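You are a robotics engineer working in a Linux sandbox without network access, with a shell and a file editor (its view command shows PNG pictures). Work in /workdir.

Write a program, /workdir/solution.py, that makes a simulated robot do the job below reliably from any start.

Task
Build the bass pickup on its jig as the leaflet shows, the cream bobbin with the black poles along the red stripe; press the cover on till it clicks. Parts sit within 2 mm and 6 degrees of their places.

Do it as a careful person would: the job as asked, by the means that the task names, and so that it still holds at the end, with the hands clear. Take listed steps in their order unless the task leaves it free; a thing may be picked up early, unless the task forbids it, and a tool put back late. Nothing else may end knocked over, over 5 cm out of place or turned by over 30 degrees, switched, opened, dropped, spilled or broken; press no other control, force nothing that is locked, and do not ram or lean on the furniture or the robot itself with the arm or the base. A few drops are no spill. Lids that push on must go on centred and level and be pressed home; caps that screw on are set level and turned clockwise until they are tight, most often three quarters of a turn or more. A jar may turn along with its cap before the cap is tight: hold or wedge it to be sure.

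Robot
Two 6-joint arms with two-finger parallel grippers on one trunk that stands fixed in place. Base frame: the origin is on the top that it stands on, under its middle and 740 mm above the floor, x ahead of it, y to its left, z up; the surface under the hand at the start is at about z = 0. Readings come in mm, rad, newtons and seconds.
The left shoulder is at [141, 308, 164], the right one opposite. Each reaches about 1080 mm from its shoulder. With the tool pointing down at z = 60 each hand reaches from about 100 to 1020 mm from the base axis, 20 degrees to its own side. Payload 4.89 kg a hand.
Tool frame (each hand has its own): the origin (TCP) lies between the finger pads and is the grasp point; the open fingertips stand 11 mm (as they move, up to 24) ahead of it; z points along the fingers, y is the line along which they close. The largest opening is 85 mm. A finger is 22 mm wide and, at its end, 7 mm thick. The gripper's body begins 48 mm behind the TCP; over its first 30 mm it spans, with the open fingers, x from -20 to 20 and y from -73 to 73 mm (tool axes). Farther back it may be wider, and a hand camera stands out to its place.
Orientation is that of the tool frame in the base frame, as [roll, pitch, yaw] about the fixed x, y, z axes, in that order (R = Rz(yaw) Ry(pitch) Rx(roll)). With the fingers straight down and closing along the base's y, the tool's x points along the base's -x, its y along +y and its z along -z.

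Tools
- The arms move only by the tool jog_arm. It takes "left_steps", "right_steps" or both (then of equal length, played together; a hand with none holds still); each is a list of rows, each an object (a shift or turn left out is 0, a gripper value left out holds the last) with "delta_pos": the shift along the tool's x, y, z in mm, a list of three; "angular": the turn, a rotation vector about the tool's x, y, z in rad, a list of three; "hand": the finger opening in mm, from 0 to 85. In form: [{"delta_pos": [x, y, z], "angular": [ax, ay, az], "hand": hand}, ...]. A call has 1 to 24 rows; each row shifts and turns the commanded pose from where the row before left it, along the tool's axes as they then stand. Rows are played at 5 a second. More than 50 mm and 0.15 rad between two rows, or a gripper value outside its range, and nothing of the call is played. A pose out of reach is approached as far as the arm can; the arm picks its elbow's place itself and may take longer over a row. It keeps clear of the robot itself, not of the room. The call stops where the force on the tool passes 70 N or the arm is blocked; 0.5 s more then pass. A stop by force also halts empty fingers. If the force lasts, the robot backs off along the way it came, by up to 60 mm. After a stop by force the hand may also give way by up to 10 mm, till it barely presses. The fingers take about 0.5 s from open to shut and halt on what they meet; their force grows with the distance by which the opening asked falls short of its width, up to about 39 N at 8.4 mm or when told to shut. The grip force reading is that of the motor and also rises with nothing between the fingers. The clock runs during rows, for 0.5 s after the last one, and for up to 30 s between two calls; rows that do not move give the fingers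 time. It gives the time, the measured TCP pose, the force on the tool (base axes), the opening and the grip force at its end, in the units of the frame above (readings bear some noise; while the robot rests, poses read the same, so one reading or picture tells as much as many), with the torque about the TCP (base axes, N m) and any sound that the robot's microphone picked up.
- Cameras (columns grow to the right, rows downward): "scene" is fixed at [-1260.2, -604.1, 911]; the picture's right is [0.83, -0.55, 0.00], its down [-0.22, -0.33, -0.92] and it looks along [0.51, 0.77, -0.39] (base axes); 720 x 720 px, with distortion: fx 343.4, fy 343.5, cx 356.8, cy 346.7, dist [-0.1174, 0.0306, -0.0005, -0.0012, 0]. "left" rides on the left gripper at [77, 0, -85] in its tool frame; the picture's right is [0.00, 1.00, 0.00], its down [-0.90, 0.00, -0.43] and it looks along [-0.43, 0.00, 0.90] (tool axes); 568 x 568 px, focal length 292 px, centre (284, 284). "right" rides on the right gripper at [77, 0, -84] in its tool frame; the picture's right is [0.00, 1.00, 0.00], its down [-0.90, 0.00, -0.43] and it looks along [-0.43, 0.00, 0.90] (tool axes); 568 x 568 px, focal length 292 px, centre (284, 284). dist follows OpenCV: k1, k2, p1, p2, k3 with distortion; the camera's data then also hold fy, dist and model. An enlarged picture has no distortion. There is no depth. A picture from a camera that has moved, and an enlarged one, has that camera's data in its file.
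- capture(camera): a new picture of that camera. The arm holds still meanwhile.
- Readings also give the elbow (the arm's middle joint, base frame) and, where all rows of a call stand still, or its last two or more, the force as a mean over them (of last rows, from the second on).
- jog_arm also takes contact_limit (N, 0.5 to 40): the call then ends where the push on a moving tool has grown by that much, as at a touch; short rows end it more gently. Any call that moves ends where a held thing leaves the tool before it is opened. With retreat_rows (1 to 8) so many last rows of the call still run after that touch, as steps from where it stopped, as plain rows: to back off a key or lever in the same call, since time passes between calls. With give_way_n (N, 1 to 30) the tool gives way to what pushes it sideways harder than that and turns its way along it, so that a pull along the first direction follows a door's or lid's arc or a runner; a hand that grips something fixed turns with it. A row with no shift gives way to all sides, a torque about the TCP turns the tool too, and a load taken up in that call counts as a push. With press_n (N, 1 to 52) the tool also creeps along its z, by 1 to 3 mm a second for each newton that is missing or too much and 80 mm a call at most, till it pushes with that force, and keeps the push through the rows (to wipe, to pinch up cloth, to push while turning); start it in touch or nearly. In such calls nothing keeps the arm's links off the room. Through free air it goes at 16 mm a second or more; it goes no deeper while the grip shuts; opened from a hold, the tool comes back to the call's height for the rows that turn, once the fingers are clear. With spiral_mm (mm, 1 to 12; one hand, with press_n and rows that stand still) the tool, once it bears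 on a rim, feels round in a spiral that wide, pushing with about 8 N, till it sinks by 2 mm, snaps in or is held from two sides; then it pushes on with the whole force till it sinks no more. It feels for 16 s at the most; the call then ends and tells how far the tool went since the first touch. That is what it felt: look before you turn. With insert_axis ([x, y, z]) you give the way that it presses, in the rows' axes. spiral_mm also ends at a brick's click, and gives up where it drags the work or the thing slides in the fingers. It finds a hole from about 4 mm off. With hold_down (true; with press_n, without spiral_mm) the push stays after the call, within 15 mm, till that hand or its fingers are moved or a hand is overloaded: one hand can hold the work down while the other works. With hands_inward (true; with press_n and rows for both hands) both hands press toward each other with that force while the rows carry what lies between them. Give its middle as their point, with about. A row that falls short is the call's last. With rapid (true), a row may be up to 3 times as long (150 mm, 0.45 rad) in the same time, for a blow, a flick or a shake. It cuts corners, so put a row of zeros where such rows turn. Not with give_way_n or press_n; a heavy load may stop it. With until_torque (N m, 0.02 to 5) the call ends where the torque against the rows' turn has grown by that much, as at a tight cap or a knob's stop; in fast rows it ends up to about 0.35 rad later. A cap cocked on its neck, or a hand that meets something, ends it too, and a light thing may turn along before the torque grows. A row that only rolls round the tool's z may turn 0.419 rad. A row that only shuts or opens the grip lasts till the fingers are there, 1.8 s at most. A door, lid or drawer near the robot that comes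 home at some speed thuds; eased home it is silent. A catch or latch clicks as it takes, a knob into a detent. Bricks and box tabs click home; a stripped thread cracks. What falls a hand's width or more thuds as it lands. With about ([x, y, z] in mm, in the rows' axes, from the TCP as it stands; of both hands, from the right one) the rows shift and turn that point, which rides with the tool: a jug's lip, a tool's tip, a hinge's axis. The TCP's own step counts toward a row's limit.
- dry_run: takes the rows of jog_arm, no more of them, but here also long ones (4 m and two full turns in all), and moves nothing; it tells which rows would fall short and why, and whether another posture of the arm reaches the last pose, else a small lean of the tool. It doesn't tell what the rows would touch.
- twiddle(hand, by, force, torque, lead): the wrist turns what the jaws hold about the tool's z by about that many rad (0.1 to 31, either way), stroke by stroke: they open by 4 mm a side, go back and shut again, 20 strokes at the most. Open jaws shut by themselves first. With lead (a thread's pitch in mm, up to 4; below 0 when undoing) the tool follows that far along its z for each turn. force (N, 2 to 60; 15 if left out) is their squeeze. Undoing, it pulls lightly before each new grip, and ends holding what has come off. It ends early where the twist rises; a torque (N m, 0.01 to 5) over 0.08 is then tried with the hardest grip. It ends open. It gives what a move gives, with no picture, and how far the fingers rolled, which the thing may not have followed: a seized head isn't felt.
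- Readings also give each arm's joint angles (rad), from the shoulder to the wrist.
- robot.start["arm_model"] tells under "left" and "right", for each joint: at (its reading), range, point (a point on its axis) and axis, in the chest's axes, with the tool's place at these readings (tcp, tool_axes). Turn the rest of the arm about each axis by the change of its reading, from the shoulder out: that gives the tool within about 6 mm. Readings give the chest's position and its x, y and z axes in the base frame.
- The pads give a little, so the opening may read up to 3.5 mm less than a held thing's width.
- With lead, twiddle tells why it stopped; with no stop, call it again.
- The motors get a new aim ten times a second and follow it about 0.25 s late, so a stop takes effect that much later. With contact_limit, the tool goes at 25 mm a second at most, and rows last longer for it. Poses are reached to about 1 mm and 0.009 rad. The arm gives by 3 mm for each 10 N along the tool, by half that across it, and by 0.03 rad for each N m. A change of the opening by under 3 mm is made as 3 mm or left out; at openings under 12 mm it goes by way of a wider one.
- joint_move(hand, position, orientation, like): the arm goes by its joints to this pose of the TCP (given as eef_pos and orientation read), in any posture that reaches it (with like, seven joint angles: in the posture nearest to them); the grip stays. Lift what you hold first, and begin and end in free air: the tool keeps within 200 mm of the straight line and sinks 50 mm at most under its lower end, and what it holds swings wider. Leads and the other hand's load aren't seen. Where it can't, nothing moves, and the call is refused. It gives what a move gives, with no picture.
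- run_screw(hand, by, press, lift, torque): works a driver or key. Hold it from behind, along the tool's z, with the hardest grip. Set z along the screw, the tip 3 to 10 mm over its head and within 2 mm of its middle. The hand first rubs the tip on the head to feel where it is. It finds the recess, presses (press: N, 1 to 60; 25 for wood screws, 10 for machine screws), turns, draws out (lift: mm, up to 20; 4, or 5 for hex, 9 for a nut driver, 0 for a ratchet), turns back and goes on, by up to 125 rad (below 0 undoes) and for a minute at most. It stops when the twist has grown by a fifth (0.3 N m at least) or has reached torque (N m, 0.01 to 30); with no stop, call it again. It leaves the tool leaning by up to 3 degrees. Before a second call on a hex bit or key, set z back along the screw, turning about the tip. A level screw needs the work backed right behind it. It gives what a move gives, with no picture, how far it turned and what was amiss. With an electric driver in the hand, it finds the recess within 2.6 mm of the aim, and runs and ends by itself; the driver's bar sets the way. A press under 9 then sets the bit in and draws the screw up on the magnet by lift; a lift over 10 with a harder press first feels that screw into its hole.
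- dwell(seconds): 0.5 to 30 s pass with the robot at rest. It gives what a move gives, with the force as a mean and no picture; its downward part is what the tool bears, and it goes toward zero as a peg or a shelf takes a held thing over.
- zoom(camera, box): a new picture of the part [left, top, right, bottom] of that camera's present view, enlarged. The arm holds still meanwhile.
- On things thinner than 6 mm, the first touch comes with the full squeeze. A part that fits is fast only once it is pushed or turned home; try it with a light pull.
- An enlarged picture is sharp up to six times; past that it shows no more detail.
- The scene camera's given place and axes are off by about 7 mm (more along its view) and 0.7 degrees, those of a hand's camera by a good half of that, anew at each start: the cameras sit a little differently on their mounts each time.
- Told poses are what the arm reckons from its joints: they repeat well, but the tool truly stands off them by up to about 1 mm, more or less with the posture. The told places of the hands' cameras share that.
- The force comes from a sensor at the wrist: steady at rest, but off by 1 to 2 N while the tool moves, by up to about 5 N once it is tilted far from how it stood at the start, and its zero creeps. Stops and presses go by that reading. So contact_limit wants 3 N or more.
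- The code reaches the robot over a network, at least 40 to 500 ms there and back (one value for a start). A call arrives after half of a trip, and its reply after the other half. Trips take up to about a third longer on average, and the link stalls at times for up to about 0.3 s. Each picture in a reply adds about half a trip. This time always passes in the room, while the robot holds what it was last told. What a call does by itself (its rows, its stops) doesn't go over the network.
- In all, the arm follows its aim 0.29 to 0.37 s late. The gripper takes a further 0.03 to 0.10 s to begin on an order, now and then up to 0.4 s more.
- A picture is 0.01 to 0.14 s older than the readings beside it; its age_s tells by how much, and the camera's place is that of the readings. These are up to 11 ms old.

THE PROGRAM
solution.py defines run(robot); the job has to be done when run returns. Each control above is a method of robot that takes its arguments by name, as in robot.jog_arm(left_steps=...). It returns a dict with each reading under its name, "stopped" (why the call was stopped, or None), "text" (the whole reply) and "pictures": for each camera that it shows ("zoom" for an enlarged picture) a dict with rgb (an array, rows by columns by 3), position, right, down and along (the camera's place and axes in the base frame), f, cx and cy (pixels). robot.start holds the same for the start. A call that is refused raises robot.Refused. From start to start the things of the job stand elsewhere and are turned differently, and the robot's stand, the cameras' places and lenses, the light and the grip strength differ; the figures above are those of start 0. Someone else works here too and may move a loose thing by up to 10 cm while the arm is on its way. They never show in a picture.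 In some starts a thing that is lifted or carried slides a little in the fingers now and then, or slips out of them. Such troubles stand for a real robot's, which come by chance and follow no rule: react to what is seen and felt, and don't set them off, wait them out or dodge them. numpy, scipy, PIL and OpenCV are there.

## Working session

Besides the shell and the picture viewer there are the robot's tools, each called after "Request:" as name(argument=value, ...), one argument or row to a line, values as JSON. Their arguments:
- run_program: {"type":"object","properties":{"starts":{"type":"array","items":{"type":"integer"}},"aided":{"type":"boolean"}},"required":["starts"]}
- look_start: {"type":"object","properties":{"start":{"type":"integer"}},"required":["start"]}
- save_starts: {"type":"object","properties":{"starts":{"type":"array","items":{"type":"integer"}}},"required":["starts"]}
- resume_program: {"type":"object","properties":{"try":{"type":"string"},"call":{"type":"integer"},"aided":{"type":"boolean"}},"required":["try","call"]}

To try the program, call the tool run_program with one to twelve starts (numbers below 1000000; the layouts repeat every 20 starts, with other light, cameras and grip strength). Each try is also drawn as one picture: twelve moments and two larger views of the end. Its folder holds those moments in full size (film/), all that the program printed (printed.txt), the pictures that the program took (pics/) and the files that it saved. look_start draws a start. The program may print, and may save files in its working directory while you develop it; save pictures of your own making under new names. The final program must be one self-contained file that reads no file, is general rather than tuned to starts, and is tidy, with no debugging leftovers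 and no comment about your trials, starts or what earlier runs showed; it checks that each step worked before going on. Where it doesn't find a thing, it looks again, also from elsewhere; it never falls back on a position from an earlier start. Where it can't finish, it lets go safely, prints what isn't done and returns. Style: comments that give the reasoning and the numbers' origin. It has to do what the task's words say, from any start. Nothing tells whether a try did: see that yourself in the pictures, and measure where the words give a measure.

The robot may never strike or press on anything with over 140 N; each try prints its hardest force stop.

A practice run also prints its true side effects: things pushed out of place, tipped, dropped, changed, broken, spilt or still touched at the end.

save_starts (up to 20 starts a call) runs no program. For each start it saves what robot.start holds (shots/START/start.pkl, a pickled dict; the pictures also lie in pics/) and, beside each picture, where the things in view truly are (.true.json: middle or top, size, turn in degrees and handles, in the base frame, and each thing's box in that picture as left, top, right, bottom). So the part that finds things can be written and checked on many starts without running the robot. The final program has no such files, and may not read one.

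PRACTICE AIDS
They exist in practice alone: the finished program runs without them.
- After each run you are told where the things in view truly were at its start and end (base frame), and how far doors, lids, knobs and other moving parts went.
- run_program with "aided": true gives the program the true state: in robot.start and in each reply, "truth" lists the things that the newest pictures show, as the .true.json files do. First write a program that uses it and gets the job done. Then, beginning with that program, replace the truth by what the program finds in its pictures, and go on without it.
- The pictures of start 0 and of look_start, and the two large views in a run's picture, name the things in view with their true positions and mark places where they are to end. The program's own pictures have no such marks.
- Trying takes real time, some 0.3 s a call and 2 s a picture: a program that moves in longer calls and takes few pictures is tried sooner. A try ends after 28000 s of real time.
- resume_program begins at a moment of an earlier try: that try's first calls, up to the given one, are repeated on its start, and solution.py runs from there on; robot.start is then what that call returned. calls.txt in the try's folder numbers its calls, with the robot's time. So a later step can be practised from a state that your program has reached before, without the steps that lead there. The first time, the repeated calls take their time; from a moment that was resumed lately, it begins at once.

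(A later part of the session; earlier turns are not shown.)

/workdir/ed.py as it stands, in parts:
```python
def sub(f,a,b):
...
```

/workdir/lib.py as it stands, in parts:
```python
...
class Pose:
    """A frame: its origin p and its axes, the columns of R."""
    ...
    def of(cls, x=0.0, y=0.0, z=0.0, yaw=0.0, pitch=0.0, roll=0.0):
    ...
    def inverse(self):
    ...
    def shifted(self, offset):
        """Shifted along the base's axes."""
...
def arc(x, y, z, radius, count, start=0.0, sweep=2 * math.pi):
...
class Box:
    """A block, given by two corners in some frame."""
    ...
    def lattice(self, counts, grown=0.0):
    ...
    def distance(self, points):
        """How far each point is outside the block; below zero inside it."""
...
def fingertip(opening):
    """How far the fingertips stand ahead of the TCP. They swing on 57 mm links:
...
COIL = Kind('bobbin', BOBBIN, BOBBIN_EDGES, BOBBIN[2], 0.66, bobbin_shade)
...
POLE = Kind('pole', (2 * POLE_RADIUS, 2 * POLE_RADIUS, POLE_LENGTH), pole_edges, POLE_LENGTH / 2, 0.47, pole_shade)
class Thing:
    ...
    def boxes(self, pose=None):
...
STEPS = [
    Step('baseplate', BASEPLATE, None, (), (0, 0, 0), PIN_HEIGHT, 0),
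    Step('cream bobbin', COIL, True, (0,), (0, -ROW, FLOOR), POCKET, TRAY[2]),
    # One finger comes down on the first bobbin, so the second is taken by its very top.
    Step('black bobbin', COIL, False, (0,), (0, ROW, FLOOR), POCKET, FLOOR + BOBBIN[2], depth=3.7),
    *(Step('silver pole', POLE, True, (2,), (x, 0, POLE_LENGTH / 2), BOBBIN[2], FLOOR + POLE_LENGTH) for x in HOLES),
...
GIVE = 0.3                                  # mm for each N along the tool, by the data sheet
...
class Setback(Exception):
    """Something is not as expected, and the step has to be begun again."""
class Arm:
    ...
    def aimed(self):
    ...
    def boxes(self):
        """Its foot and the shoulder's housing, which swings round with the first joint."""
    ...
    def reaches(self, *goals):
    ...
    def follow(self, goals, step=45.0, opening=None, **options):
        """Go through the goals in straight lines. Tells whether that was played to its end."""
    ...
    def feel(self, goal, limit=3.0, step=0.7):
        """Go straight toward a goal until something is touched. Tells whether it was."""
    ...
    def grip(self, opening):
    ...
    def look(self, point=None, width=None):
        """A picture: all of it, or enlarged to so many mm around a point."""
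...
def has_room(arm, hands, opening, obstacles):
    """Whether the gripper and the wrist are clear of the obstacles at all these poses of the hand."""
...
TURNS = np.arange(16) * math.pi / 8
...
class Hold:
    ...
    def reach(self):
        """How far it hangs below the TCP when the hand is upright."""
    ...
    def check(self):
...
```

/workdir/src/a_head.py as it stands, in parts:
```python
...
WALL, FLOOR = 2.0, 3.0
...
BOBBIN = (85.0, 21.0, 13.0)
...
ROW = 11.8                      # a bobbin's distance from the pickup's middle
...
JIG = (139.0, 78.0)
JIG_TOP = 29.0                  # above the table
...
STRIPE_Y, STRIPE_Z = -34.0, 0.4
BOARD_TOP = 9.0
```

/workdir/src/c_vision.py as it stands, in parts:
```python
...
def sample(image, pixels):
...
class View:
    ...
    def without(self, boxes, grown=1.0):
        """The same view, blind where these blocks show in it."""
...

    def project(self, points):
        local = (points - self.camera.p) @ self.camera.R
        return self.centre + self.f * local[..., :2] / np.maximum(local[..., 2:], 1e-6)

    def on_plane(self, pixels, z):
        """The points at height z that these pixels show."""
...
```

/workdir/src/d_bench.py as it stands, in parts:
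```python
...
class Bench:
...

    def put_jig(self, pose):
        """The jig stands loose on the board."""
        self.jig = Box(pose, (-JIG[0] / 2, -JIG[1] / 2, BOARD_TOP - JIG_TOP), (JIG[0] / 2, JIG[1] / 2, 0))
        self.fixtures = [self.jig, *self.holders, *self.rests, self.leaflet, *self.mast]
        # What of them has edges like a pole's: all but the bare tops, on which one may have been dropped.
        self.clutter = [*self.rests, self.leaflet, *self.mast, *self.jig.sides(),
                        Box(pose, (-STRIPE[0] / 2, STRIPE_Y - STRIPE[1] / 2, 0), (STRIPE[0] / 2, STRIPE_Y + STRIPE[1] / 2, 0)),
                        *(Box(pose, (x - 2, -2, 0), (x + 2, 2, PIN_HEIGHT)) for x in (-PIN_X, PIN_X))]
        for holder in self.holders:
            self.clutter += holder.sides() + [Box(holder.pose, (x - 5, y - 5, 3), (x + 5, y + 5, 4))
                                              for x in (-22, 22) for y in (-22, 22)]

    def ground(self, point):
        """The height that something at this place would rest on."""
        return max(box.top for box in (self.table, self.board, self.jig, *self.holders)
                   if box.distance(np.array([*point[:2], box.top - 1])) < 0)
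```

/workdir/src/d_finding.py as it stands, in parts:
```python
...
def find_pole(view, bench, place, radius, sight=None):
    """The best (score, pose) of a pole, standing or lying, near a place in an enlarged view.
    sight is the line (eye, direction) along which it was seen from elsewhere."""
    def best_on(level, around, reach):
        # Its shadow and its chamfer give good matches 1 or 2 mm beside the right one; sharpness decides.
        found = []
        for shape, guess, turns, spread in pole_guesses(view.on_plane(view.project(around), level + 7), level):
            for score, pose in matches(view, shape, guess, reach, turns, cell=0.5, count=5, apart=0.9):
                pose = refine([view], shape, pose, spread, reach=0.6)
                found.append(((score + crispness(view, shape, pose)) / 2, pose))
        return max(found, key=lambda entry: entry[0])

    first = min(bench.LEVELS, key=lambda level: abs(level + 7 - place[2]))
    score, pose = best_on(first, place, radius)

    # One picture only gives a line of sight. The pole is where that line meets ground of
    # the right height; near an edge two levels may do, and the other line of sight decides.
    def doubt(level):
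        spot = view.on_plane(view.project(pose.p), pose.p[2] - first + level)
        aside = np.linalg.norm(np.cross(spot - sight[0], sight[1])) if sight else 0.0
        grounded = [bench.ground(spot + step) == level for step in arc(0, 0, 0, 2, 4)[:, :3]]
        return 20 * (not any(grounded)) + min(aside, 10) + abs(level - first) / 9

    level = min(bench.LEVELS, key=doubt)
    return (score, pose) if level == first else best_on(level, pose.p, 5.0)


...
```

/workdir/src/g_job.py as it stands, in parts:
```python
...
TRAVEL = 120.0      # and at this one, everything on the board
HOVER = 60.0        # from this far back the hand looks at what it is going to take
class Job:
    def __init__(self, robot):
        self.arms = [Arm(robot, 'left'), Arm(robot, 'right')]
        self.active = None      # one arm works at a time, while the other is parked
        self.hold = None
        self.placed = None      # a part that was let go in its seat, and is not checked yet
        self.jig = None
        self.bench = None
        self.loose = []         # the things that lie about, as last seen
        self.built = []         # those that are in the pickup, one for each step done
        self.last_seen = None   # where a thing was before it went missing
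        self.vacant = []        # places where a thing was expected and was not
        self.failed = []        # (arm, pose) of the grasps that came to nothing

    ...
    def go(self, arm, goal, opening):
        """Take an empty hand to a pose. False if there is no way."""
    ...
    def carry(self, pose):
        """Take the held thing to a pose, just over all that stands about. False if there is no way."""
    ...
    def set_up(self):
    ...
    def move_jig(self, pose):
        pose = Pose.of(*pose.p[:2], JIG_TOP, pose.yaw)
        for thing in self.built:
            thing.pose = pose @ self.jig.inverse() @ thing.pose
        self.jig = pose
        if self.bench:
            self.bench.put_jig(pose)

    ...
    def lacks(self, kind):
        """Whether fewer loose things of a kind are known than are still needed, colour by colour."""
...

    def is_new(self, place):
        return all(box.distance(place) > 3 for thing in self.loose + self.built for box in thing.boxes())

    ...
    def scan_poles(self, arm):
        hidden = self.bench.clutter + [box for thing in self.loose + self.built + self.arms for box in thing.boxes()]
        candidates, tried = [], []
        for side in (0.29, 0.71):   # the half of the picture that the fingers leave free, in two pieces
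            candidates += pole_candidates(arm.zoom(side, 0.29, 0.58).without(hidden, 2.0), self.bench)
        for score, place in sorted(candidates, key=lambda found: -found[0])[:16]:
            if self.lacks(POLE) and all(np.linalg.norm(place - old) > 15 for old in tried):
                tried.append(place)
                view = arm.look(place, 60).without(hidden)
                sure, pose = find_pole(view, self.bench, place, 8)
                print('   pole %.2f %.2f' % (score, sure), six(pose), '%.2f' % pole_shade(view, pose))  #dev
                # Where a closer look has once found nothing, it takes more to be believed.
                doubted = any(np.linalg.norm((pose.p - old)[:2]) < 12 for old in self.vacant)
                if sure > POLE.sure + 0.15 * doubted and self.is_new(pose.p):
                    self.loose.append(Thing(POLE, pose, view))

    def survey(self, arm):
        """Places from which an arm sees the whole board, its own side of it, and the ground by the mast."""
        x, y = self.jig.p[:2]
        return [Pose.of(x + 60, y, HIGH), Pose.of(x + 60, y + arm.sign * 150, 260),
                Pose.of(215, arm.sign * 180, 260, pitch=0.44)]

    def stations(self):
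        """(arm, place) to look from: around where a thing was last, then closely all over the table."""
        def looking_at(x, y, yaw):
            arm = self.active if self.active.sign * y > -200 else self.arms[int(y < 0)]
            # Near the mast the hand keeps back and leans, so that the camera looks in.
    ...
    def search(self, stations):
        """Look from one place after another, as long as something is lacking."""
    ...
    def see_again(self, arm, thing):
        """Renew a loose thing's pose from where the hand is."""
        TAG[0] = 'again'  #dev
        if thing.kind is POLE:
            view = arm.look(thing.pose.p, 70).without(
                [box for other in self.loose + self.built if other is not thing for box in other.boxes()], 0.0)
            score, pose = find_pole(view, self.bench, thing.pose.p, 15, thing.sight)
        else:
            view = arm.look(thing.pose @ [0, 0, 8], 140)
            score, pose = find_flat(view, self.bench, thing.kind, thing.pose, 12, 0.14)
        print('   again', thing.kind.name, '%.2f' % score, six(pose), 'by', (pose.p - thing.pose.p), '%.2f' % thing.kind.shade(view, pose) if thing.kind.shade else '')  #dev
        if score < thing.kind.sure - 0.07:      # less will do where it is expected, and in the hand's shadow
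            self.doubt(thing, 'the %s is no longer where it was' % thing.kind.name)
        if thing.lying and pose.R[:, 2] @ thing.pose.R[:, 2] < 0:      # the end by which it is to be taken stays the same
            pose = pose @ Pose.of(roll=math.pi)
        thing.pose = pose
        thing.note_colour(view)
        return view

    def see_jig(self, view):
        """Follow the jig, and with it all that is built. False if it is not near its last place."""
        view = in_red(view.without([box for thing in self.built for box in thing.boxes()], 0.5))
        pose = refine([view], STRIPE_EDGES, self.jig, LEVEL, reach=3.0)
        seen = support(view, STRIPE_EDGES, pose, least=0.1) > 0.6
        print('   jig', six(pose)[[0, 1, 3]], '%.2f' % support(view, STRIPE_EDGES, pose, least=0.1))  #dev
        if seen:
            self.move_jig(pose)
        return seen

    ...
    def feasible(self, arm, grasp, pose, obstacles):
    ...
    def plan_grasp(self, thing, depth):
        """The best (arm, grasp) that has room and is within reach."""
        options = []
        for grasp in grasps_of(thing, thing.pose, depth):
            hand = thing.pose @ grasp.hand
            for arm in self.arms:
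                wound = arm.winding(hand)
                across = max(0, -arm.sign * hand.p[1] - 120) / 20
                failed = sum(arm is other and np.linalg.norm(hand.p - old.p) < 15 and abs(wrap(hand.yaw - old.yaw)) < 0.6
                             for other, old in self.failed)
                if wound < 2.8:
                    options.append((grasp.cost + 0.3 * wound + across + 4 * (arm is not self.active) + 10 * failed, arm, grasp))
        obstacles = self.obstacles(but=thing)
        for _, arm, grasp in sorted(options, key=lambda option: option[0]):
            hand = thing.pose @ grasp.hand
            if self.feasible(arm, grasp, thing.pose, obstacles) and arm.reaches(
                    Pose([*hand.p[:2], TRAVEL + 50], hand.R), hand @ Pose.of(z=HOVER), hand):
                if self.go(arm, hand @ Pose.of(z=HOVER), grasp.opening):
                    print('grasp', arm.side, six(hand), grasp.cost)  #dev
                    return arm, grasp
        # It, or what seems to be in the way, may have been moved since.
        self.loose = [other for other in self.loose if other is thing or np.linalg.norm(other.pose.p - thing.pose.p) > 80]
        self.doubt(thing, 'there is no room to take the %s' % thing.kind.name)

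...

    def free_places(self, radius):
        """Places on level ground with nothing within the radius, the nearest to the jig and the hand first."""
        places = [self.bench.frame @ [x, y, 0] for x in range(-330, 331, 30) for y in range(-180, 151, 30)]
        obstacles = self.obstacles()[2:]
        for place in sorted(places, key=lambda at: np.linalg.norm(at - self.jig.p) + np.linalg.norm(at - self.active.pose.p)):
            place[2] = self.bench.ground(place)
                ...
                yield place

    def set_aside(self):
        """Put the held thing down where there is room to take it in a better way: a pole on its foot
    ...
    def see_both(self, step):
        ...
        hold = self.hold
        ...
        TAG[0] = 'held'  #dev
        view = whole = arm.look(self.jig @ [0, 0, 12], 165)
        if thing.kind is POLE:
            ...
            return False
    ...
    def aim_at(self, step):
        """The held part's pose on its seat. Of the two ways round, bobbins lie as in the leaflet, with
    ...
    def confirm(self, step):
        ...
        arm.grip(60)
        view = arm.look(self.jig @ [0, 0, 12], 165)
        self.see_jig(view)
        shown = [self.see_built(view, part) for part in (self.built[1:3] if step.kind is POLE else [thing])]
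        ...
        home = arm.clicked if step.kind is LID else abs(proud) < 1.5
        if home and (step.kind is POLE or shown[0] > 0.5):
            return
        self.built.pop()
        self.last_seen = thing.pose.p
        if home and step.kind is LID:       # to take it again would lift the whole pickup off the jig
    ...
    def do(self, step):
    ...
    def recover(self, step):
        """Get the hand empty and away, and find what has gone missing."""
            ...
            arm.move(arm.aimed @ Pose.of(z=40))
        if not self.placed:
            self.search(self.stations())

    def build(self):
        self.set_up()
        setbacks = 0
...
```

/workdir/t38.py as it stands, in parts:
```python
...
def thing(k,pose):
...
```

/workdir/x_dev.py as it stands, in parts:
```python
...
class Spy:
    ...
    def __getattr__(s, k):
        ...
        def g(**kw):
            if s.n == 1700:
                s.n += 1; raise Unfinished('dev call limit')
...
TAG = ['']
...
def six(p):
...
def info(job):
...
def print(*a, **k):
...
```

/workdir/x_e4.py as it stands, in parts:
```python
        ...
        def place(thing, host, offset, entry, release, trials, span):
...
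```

View /workdir/m1.png

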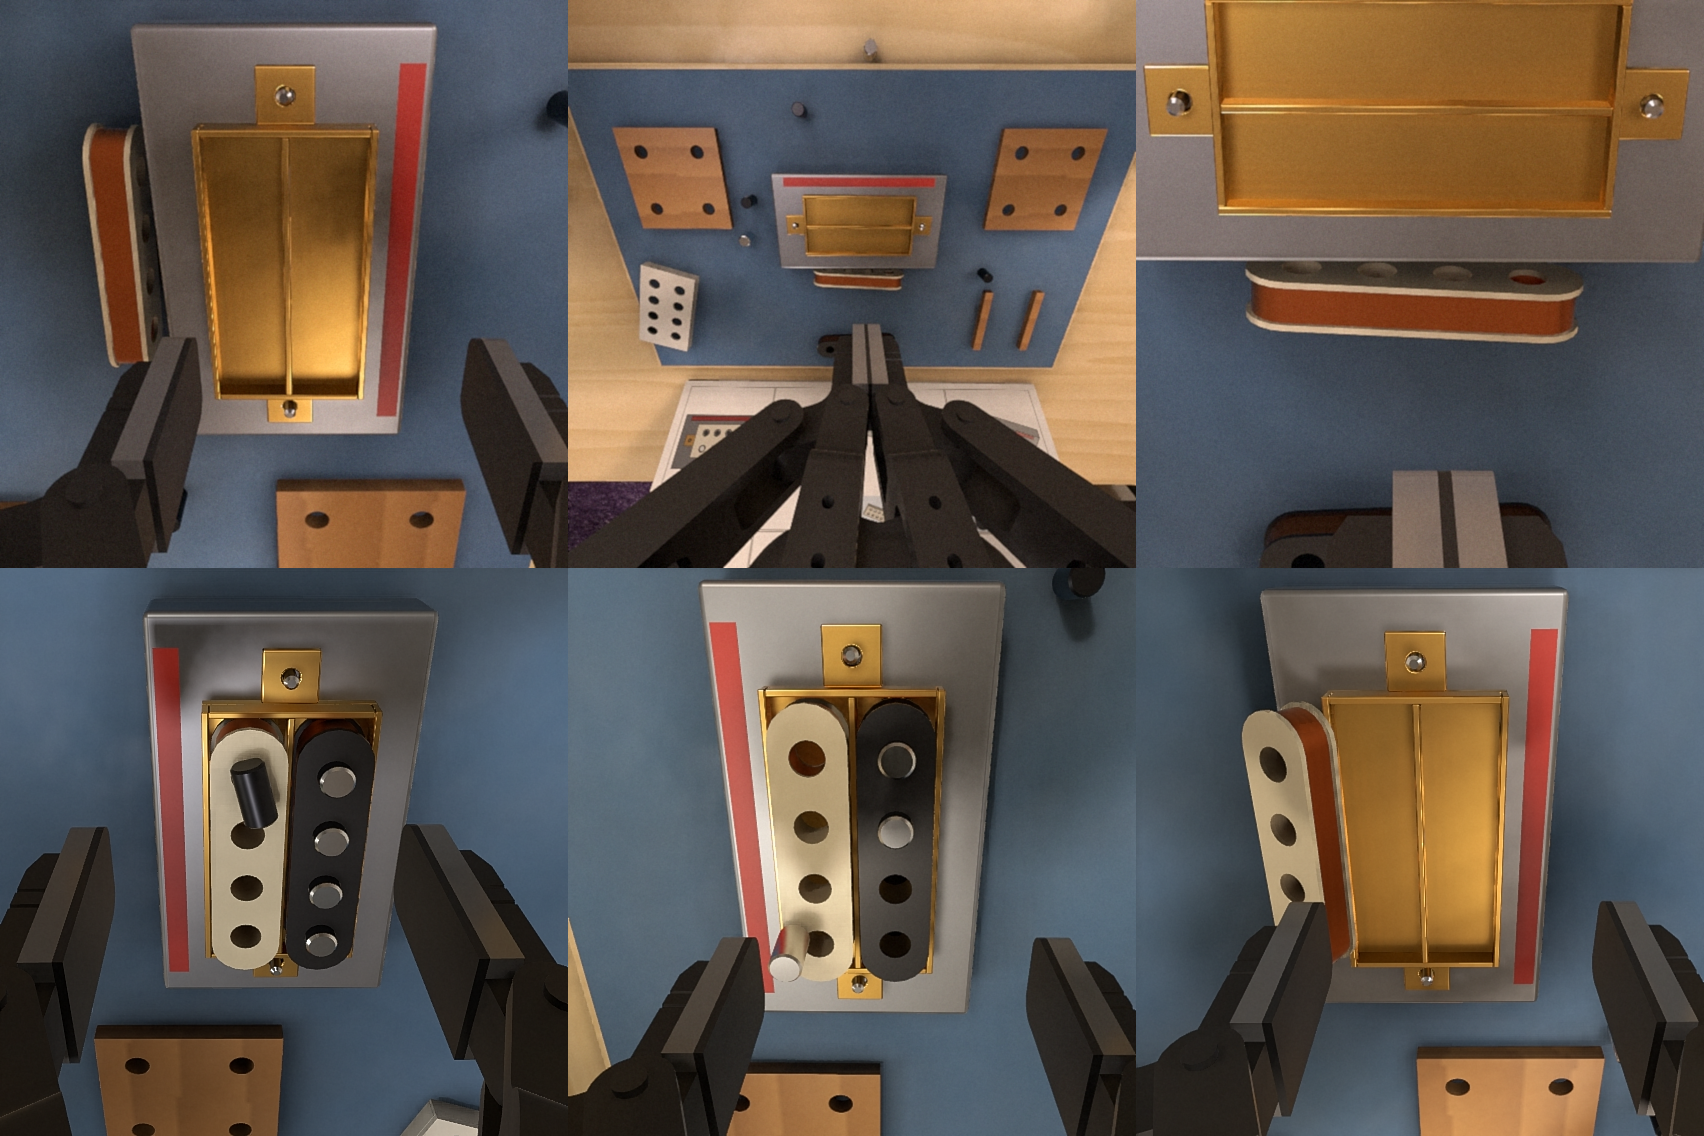

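```bash
cd /workdir && cp -r src src_bak1 && cat > e1.py <<'E'
from ed import sub
# --- dry-run cache
sub('g_job.py', '''        obstacles = self.obstacles(but=thing)
        for _, arm, grasp in sorted(options, key=lambda option: option[0]):
            hand = thing.pose @ grasp.hand
            if self.feasible(arm, grasp, thing.pose, obstacles) and arm.reaches(
                    Pose([*hand.p[:2], TRAVEL + 50], hand.R), hand @ Pose.of(z=HOVER), hand):
                if self.go(arm, hand @ Pose.of(z=HOVER), grasp.opening):
                    print('grasp', arm.side, six(hand), grasp.cost)  #dev
                    return arm, grasp
        # It, or what seems to be in the way, may have been moved since.
''', '''        obstacles, unreached = self.obstacles(but=thing), set()
        for _, arm, grasp in sorted(options, key=lambda option: option[0]):
            hand = thing.pose @ grasp.hand
            over, attitude = hand @ Pose.of(z=HOVER), (arm, *hand.R.round(2).flat)
            if attitude not in unreached and self.feasible(arm, grasp, thing.pose, obstacles):
                if arm.reaches(Pose([*hand.p[:2], TRAVEL + 50], hand.R), over, hand) and self.go(arm, over, grasp.opening):
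                    print('grasp', arm.side, six(hand), grasp.cost)  #dev
                    return arm, grasp
                unreached.add(attitude)
        # It, or what seems to be in the way, may have been moved since; the second time it is believed.
        if self.doubted(thing.pose.p):
            self.drag(thing)
''')
sub('g_job.py', '''                # Where a closer look has once found nothing, it takes more to be believed.
                doubted = any(np.linalg.norm((pose.p - old)[:2]) < 12 for old in self.vacant)
                if sure > POLE.sure + 0.15 * doubted and self.is_new(pose.p):
                    self.loose.append(Thing(POLE, pose, view))
''', '''                # Where a closer look has once found nothing, it takes more to be believed.
                if sure > POLE.sure + 0.15 * self.doubted(pose.p) and self.is_new(pose.p):
                    self.loose.append(Thing(POLE, pose, view))

    def scan_pickup(self):
        """On the pickup, holes and poles would hide a dropped pole; it shows as a change from the last picture."""
        arm, hand, before = self.snapshot
        TAG[0] = 'deck'  #dev
        if self.go(arm, hand, 60):
            view = self.look_at_pickup(arm).unlike(before, DECK)
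            sure, pose = find_pole(view, self.bench, np.append(self.jig.p[:2], DECK + 7), 70)
            print('   pole deck %.2f' % sure, six(pose), view.open.mean())  #dev
            if sure > 0.3:      # there is nothing left in this view that could be mistaken for it
                self.loose.append(Thing(POLE, pose, view))
''')
sub('g_job.py', '''    def is_new(self, place):''', '''    def doubted(self, place):
        return any(np.linalg.norm((place - old)[:2]) < 12 for old in self.vacant)

    def is_new(self, place):''')
sub('g_job.py', '''    def see_jig(self, view):''', '''    def look_at_pickup(self, arm):
        return arm.look(self.jig @ [0, 0, 12], 165)

    def see_jig(self, view):''')
sub('g_job.py', "view = whole = arm.look(self.jig @ [0, 0, 12], 165)", "view = whole = self.look_at_pickup(arm)")
sub('g_job.py', '''        view = arm.look(self.jig @ [0, 0, 12], 165)
        self.see_jig(view)''', '''        view = self.look_at_pickup(arm)
        self.see_jig(view)''')
sub('g_job.py', '''        if home and (step.kind is POLE or shown[0] > 0.5):
            return
''', '''        if home and (step.kind is POLE or shown[0] > 0.5):
            self.snapshot = arm, arm.aimed, view
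            return
''')
sub('g_job.py', '''        self.last_seen = None   #''', '''        self.snapshot = None    # (arm, pose, view) of the pickup after the last step
        self.last_seen = None   #''')
sub('g_job.py', '''        if not self.placed:
            self.search(self.stations())
''', '''        if not self.placed:
            if step.kind is POLE and self.lacks(POLE):
                self.scan_pickup()
            self.search(self.stations())
''')
sub('g_job.py', '''            view = arm.look(thing.pose.p, 70).without(
                [box for other in self.loose + self.built if other is not thing for box in other.boxes()], 0.0)
            score, pose = find_pole(view, self.bench, thing.pose.p, 15, thing.sight)
''', '''            # The bobbins cannot be blotted out under a pole that rests on them, so their holes are kept out of reach.
            on_pickup = thing.pose.p[2] > DECK
            others = [] if on_pickup else [other for other in self.loose + self.built if other is not thing]
            view = arm.look(thing.pose.p, 70).without([box for other in others for box in other.boxes()], 0.0)
            score, pose = find_pole(view, self.bench, thing.pose.p, 3 if on_pickup else 15, thing.sight)
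''')
sub('g_job.py', '''    def free_places(self, radius):''', '''    def drag(self, thing):
        """Draw a thing 25 mm toward the open, with the shut fingertips on its top."""
        arm, obstacles, body = self.active, self.obstacles(but=thing), thing.boxes()[0]
        points = body.lattice((5, 3, 2))
        walls = [box for box in obstacles if box.top > points[:, 2].min() + 2]

        def openness(shift):
            room = np.min([box.distance(points + part * shift) for box in walls for part in (0.5, 1)], axis=0)
            return np.minimum(room, 30).mean() - 100 * max(0, -room.min())

        shift = max(arc(0, 0, 0, 25, 16)[:, :3], key=openness)
        hands = [Pose.of(*(body.pose.p + ahead * shift)[:2], body.top + fingertip(0), yaw)
                 for ahead in (0, 0.15) for yaw in TURNS]
        for hand in sorted(hands, key=arm.winding):
            if has_room(arm, [hand, hand.shifted(shift)], 0, obstacles) and self.go(arm, hand.shifted([0, 0, 10]), 0):
                print('drag', six(hand), shift)  #dev
                if arm.feel(hand.shifted([0, 0, -5])):
                    pressed = arm.aimed.shifted([0, 0, -4 * GIVE])
                    arm.follow([pressed, pressed.shifted(shift)], step=4, contact_limit=15)
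                    print('   dragged', six(arm.pose), arm.force, arm.reading['stopped'])  #dev
                arm.follow([arm.aimed.shifted([0, 0, 15])], step=5)
                return

    def free_places(self, radius):''')
sub('g_job.py', '''        self.jig = pose
        if self.bench:
            self.bench.put_jig(pose)''', '''        self.jig = pose
        if self.bench:
            self.bench.put_jig(pose, sum(part.kind is COIL for part in self.built) == 2)''')
sub('d_bench.py', '''    def put_jig(self, pose):
        """The jig stands loose on the board."""
        self.jig = Box(pose, (-JIG[0] / 2, -JIG[1] / 2, BOARD_TOP - JIG_TOP), (JIG[0] / 2, JIG[1] / 2, 0))
''', '''    def put_jig(self, pose, bobbins=False):
        """The jig stands loose on the board. Once both bobbins are in, their top is ground too."""
        self.jig = Box(pose, (-JIG[0] / 2, -JIG[1] / 2, BOARD_TOP - JIG_TOP), (JIG[0] / 2, JIG[1] / 2, 0))
        x, y = BOBBIN[0] / 2, ROW + BOBBIN[1] / 2
        self.grounds = [self.table, self.board, self.jig, *self.holders,
                        *[Box(pose, (-x, -y, 0), (x, y, DECK - JIG_TOP))] * bobbins]
''')
sub('d_bench.py', '''        return max(box.top for box in (self.table, self.board, self.jig, *self.holders)
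                   if box.distance(np.array([*point[:2], box.top - 1])) < 0)''',
 '''        return max(box.top for box in self.grounds if box.distance(np.array([*point[:2], box.top - 1])) < 0)''')
sub('a_head.py', "BOARD_TOP = 9.0\n", "BOARD_TOP = 9.0\nDECK = JIG_TOP + FLOOR + BOBBIN[2]      # the top of the bobbins in their pockets\n")
sub('d_finding.py', "    first = min(bench.LEVELS, key=lambda level: abs(level + 7 - place[2]))", "    levels = (*bench.LEVELS, DECK)\n    first = min(levels, key=lambda level: abs(level + 7 - place[2]))")
sub('d_finding.py', "    level = min(bench.LEVELS, key=doubt)", "    level = min(levels, key=doubt)")
sub('d_finding.py', "grounded = [bench.ground(spot + step) == level for", "grounded = [abs(bench.ground(spot + step) - level) < 1 for")
sub('c_vision.py', '''    def project(self, points):''', '''    def unlike(self, before, z):
        """The same view, blind where the level z looks as it did from nearly the same place."""
        pixels = np.moveaxis(np.indices(self.open.shape)[::-1], 0, -1)
        change = self.tone - sample(before.tone, before.project(self.on_plane(pixels, z)))
        changed = np.abs(change - np.median(change)).max(axis=-1) > 0.15    # grain reaches a third of that
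        # Thin lines are only edges that have shifted a little.
        changed = cv2.erode(changed.astype(np.uint8) & self.open, np.ones((7, 7)))
        other = copy.copy(self)
        other.open = self.open & cv2.dilate(changed, np.ones((35, 35)))
        return other

    def project(self, points):''')
E
python3 e1.py && cat > x_e9.py <<'E'


import random
def run(robot):
    robot = Spy(robot)
    job = Job(robot); job.set_up()
    def truth_near(p, name):
        t = min((t for t in robot.things if name in t['name'] and not (name == 'pole' and abs(t['centre'][2] - 41) < 1.1 and t['tilt'] < 3)), key=lambda t: np.linalg.norm(t['centre'] - p), default=None)
        return t and (t['centre'], t['yaw'], t['tilt'])
    insert = job.insert; left = [0]
    def dropper(step):
        if step.kind is not POLE or not left[0]: return insert(step)
        left[0] -= 1
        r = random.choice([1.5, 3, 20, 20])
        to = job.aim_at(step); to = to.shifted([*np.random.uniform(-r, r, 2), step.entry + random.choice([4, 12, 16])])
        if r == 20: to.p[:2] = job.jig.p[:2] + np.random.uniform(-1, 1, 2) * [24, 42]
        job.carry(to); arm = job.active
        arm.grip(20); arm.grip(0)
        TAG[0] = 'dropped'; job.look_at_pickup(arm)
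        print('DROP', np.round(job.jig.inverse() @ to.p), truth_near(job.jig.p, 'pole'))
        job.hold.check()
        job.set_aside(); raise Setback('caught again')
    job.insert = dropper
    setbacks, last = 0, -1
    try:
        while len(job.built) < 11:
            step = STEPS[len(job.built)]
            if len(job.built) != last: last = len(job.built); left[0] = 1
            print('STEP', len(job.built), step.name, job.active.reading['clock'])
            try:
                if setbacks: job.recover(step)
                job.do(step); setbacks = 0
            except Setback as trouble:
                print('%s; trying again' % trouble); setbacks += 1
                if setbacks > 6: break
    except Unfinished as e: print('Stopped', e)
    print('built', len(job.built))
    info(job)
E
sed -i 's/s.n == 1700/s.n == 1300/; s/"aside", /"aside", "drag", /; s/'"'aside', "'/'"'aside', 'drag', "'/' x_dev.py; ./build.sh x_dev.py x_e9.py
```

```text
(no output)
```

Request:
run_program(
  starts=[105,107,109],
  aided=true,
)

```text
start 105: the program ran to its end; ended at 1394 s after 1115 calls; force stops 0; side effects: none; picture: runs/029_start105/film.png
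truly, at the start (base frame, mm): brass baseplate middle [410.0, 225.0, 22.0], turned -90.0 degrees; cream wound bobbin middle [398.0, 85.0, 16.0], turned 92.0 degrees; black pole piece middle [341.0, 208.0, 18.0], turned 136.0 degrees; black wound bobbin middle [460.0, 31.0, 16.0], turned 112.0 degrees; silver pole piece middle [278.0, -147.0, 18.0], turned 58.0 degrees; silver pole piece middle [334.0, -158.0, 18.0], turned -18.0 degrees; pickup cover middle [444.0, -90.0, 14.0], turned -176.0 degrees; leaflet middle [614.0, -28.0, 133.0], turned -91.0 degrees; blue parts board middle [335.0, 70.0, 9.0], turned -90.0 degrees; pickup jig middle [305.0, 70.0, 23.0], turned -90.0 degrees; drum key middle [829.0, 399.0, 66.0], turned -70.0 degrees; glockenspiel middle [890.0, 700.0, 80.0], turned -90.0 degrees
truly, at the end (base frame, mm): brass baseplate middle [305.0, 69.0, 34.0], turned -90.0 degrees; cream wound bobbin middle [293.0, 70.0, 39.0], turned -90.0 degrees; black pole piece middle [293.0, 79.0, 41.0], turned -123.0 degrees; black pole piece middle [297.0, 88.0, 50.0], turned 79.0 degrees; black pole piece middle [293.0, 98.0, 41.0], turned 11.0 degrees; black pole piece middle [293.0, 60.0, 41.0], turned 81.0 degrees; black wound bobbin middle [317.0, 69.0, 39.0], turned -90.0 degrees; silver pole piece middle [317.0, 98.0, 41.0], turned -101.0 degrees; silver pole piece middle [318.0, 59.0, 41.0], turned -33.0 degrees; silver pole piece middle [317.0, 40.0, 41.0], turned -101.0 degrees; pickup cover middle [444.0, -90.0, 14.0], turned -176.0 degrees; pickup jig middle [305.0, 70.0, 23.0], turned -90.0 degrees; blue parts board middle [335.0, 70.0, 9.0], turned -90.0 degrees
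DROP [30. 10. 40.] ([357.0, 52.0, 14.0], 93.0, 90)
the pole slipped out; trying again
DROP [-8. 14. 36.] ([317.0, 88.0, 50.0], -111.0, 90)
the pole slipped out; trying again
the silver pole is not in its seat; trying again
DROP [28. 19. 28.] ([317.0, 79.0, 41.0], 124.0, 180)
the pole slipped out; trying again
DROP [34.  7. 40.] ([317.0, 79.0, 41.0], 124.0, 180)
the pole slipped out; trying again
DROP [-33.  -6.  37.] ([317.0, 79.0, 41.0], 124.0, 180)
the pole slipped out; trying again
DROP [37. -3. 36.] ([317.0, 79.0, 41.0], 124.0, 180)
the pole slipped out; trying again
DROP [-13.   8.  36.] ([317.0, 79.0, 41.0], 124.0, 180)
the pole slipped out; trying again
there is no room to take the pole; trying again
there is no room to take the pole; trying again
there is no room to take the pole; trying again
there is no room to take the pole; trying again
the pole is no longer where it was; trying again
this pole has the other colour; trying again
Stopped no black pole can be found
built 10

start 107: the program ran to its end; ended at 1105 s after 732 calls; force stops 0; side effects: none; picture: runs/029_start107/film.png
truly, at the start (base frame, mm): brass baseplate middle [410.0, 175.0, 22.0], turned -90.0 degrees; cream wound bobbin middle [458.0, -10.0, 16.0], turned 58.0 degrees; black pole piece middle [375.0, 298.0, 9.0], turned -162.0 degrees; black wound bobbin middle [440.0, -108.0, 16.0], turned -87.0 degrees; silver pole piece middle [369.0, 90.0, 18.0], turned -52.0 degrees; pickup cover middle [374.0, -154.0, 14.0], turned -112.0 degrees; drum key middle [829.0, 349.0, 66.0], turned -70.0 degrees; leaflet middle [603.0, 48.0, 133.0], turned -90.0 degrees; drum tension gauge middle [860.0, 210.0, 112.0], turned -90.0 degrees; board wiper middle [850.0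, -50.0, 75.0], turned -10.0 degrees
truly, at the end (base frame, mm): brass baseplate middle [306.0, 20.0, 34.0], turned -90.0 degrees; cream wound bobbin middle [294.0, 20.0, 39.0], turned -90.0 degrees; black pole piece middle [294.0, 11.0, 41.0], turned -102.0 degrees; black pole piece middle [294.0, 30.0, 41.0], turned -79.0 degrees; black pole piece middle [294.0, 49.0, 41.0], turned -102.0 degrees; black pole piece middle [293.0, -8.0, 41.0], turned 101.0 degrees; black wound bobbin middle [318.0, 20.0, 39.0], turned -90.0 degrees; silver pole piece middle [318.0, -8.0, 41.0], turned 9.0 degrees; silver pole piece middle [317.0, 49.0, 41.0], turned 36.0 degrees; silver pole piece middle [317.0, 11.0, 41.0], turned 10.0 degrees; silver pole piece middle [318.0, 30.0, 41.0], turned 103.0 degrees; pickup cover middle [374.0, -154.0, 14.0], turned -112.0 degrees; pickup jig middle [305.0, 20.0, 23.0], turned -90.0 degrees; blue parts board middle [335.0, 20.0, 9.0], turned -90.0 degrees; leaflet middle [603.0, 48.0, 133.0], turned -90.0 degrees; power valve middle [280.0, 72.0, -294.0], turned -90.0 degrees
DROP [24. -3. 37.] ([302.0, -5.0, 54.0], -9.0, 0)
the pole slipped out; trying again
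DROP [-12.  10.  28.] ([320.0, 28.0, 49.0], 72.0, 76)
the pole slipped out; trying again
the silver pole is not in its seat; trying again
the pole is no longer where it was; trying again
DROP [ 29. -13.  40.] ([306.0, 4.0, 50.0], -62.0, 91)
the pole slipped out; trying again
DROP [ 31. -20.  28.] ([286.0, -12.0, 54.0], -36.0, 0)
caught again; trying again
DROP [-27. -11.  36.] ([275.0, 69.0, 34.0], 118.0, 90)
the pole slipped out; trying again
the black pole is not in its seat; trying again
DROP [ -8. -12.  36.] ([375.0, 298.0, 9.0], -162.0, 0)
the pole slipped out; trying again
DROP [-15. -23.  36.] ([258.0, 35.0, 18.0], -13.0, 0)
the pole slipped out; trying again
DROP [ 28. -12.  28.] None
the pole slipped out; trying again
built 11

start 109: the program ran to its end; ended at 1995 s after 1300 calls; force stops 0; side effects: none; picture: runs/029_start109/film.png
truly, at the start (base frame, mm): brass baseplate middle [410.0, 225.0, 22.0], turned -90.0 degrees; cream wound bobbin middle [390.0, 70.0, 16.0], turned -93.0 degrees; black pole piece middle [365.0, 197.0, 18.0], turned 160.0 degrees; black pole piece middle [234.0, -4.0, 18.0], turned 80.0 degrees; black pole piece middle [407.0, 326.0, 9.0], turned 19.0 degrees; black wound bobbin middle [446.0, 22.0, 16.0], turned -100.0 degrees; silver pole piece middle [205.0, 90.0, 18.0], turned -113.0 degrees; silver pole piece middle [330.0, 269.0, 18.0], turned 174.0 degrees; silver pole piece middle [210.0, 218.0, 18.0], turned 131.0 degrees; silver pole piece middle [323.0, -24.0, 18.0], turned -177.0 degrees; pickup cover middle [440.0, -138.0, 14.0], turned 8.0 degrees; leaflet middle [609.0, 62.0, 133.0], turned -91.0 degrees; pickup jig middle [305.0, 70.0, 23.0], turned -90.0 degrees; blue parts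 board middle [335.0, 70.0, 9.0], turned -90.0 degrees; drum key middle [829.0, 399.0, 66.0], turned -70.0 degrees
truly, at the end (base frame, mm): brass baseplate middle [306.0, 69.0, 34.0], turned -90.0 degrees; cream wound bobbin middle [294.0, 69.0, 39.0], turned -90.0 degrees; black pole piece middle [365.0, 197.0, 18.0], turned 160.0 degrees; black pole piece middle [234.0, -4.0, 18.0], turned 80.0 degrees; black pole piece middle [407.0, 326.0, 9.0], turned 19.0 degrees; black wound bobbin middle [318.0, 69.0, 39.0], turned -90.0 degrees; silver pole piece middle [318.0, 78.0, 41.0], turned -180.0 degrees; silver pole piece middle [376.0, 52.0, 14.0], turned 145.0 degrees; silver pole piece middle [318.0, 62.0, 49.0], turned 24.0 degrees; silver pole piece middle [318.0, 97.0, 41.0], turned 169.0 degrees; pickup cover middle [440.0, -138.0, 14.0], turned 8.0 degrees; pickup jig middle [306.0, 69.0, 23.0], turned -90.0 degrees; blue parts board middle [335.0, 70.0, 9.0], turned -90.0 degrees; leaflet middle [609.0, 62.0, 133.0], turned -91.0 degrees
stopped in row 5 (left hand): the held thing left the tool; the commanded pose is now the measured one; trying again
DROP [-27.  11.  28.] ([234.0, -4.0, 18.0], 80.0, 0)
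the pole slipped out; trying again
DROP [-10.  10.  28.] ([320.0, 79.0, 50.0], -176.0, 21)
the pole slipped out; trying again
the silver pole is not in its seat; trying again
this pole has the other colour; trying again
the silver pole will not go in; trying again
the silver pole will not go in; trying again
DROP [12. 13. 36.] ([318.0, 63.0, 49.0], 66.0, 63)
the pole slipped out; trying again
the silver pole is not in its seat; trying again
the fingers missed the pole; trying again
the pole is no longer where it was; trying again
Stopped dev call limit
built 5
```

```bash
cd /workdir && ls && wc -l src/*.py && cat build.sh && ls runs | tail -5
```

```text
__pycache__
base.py
bob.pkl
build.sh
cal.pkl
cand.pkl
cand2.pkl
col.pkl
crops.pkl
data.py
dev.py
e1.py
ed.py
feat.npy
flat.pkl
jig.pkl
lay.pkl
lib.py
m1.png
m2.png
m3.png
mont.py
pics
pol.pkl
poles.txt
runs
shots
show.sh
solution.py
src
src_bak1
start0
summ.py
t1.py
t10.py
t11.py
t12.py
t13.py
t14.py
t15.py
t16.py
t17.py
t18.py
t19.py
t2.py
t20.py
t21.py
t22.py
t23.py
t24.py
t25.py
t26.py
t27.py
t28.py
t29.py
t3.py
t30.py
t31.py
t32.py
t33.py
t34.py
t35.py
t36.py
t37.py
t38.py
t39.py
t4.py
t40.py
t41.py
t42.py
t5.py
t6.py
t7.py
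t8.py
t9.py
trouble.sh
vis.py
x_dev.py
x_drop.py
x_e1.py
x_e2.py
x_e3.py
x_e4.py
x_e5.py
x_e6.py
x_e7.py
x_e8.py
x_e9.py
x_reach.py
x_surv.py
   47 src/a_head.py
  187 src/b_geometry.py
  208 src/c_vision.py
   48 src/d_bench.py
  229 src/d_finding.py
   82 src/d_things.py
  178 src/e_arm.py
  101 src/f_grasps.py
   65 src/f_hold.py
  678 src/g_job.py
 1823 total
#!/bin/bash
# usage: build.sh [experiment file]
cd /workdir; cat src/[a-w]_*.py > lib.py; if [ -n "$1" ]; then cat lib.py "$@" > solution.py; else cp lib.py solution.py; fi; python3 -m py_compile solution.py
028_start107
028_start108
029_start105
029_start107
029_start109
```

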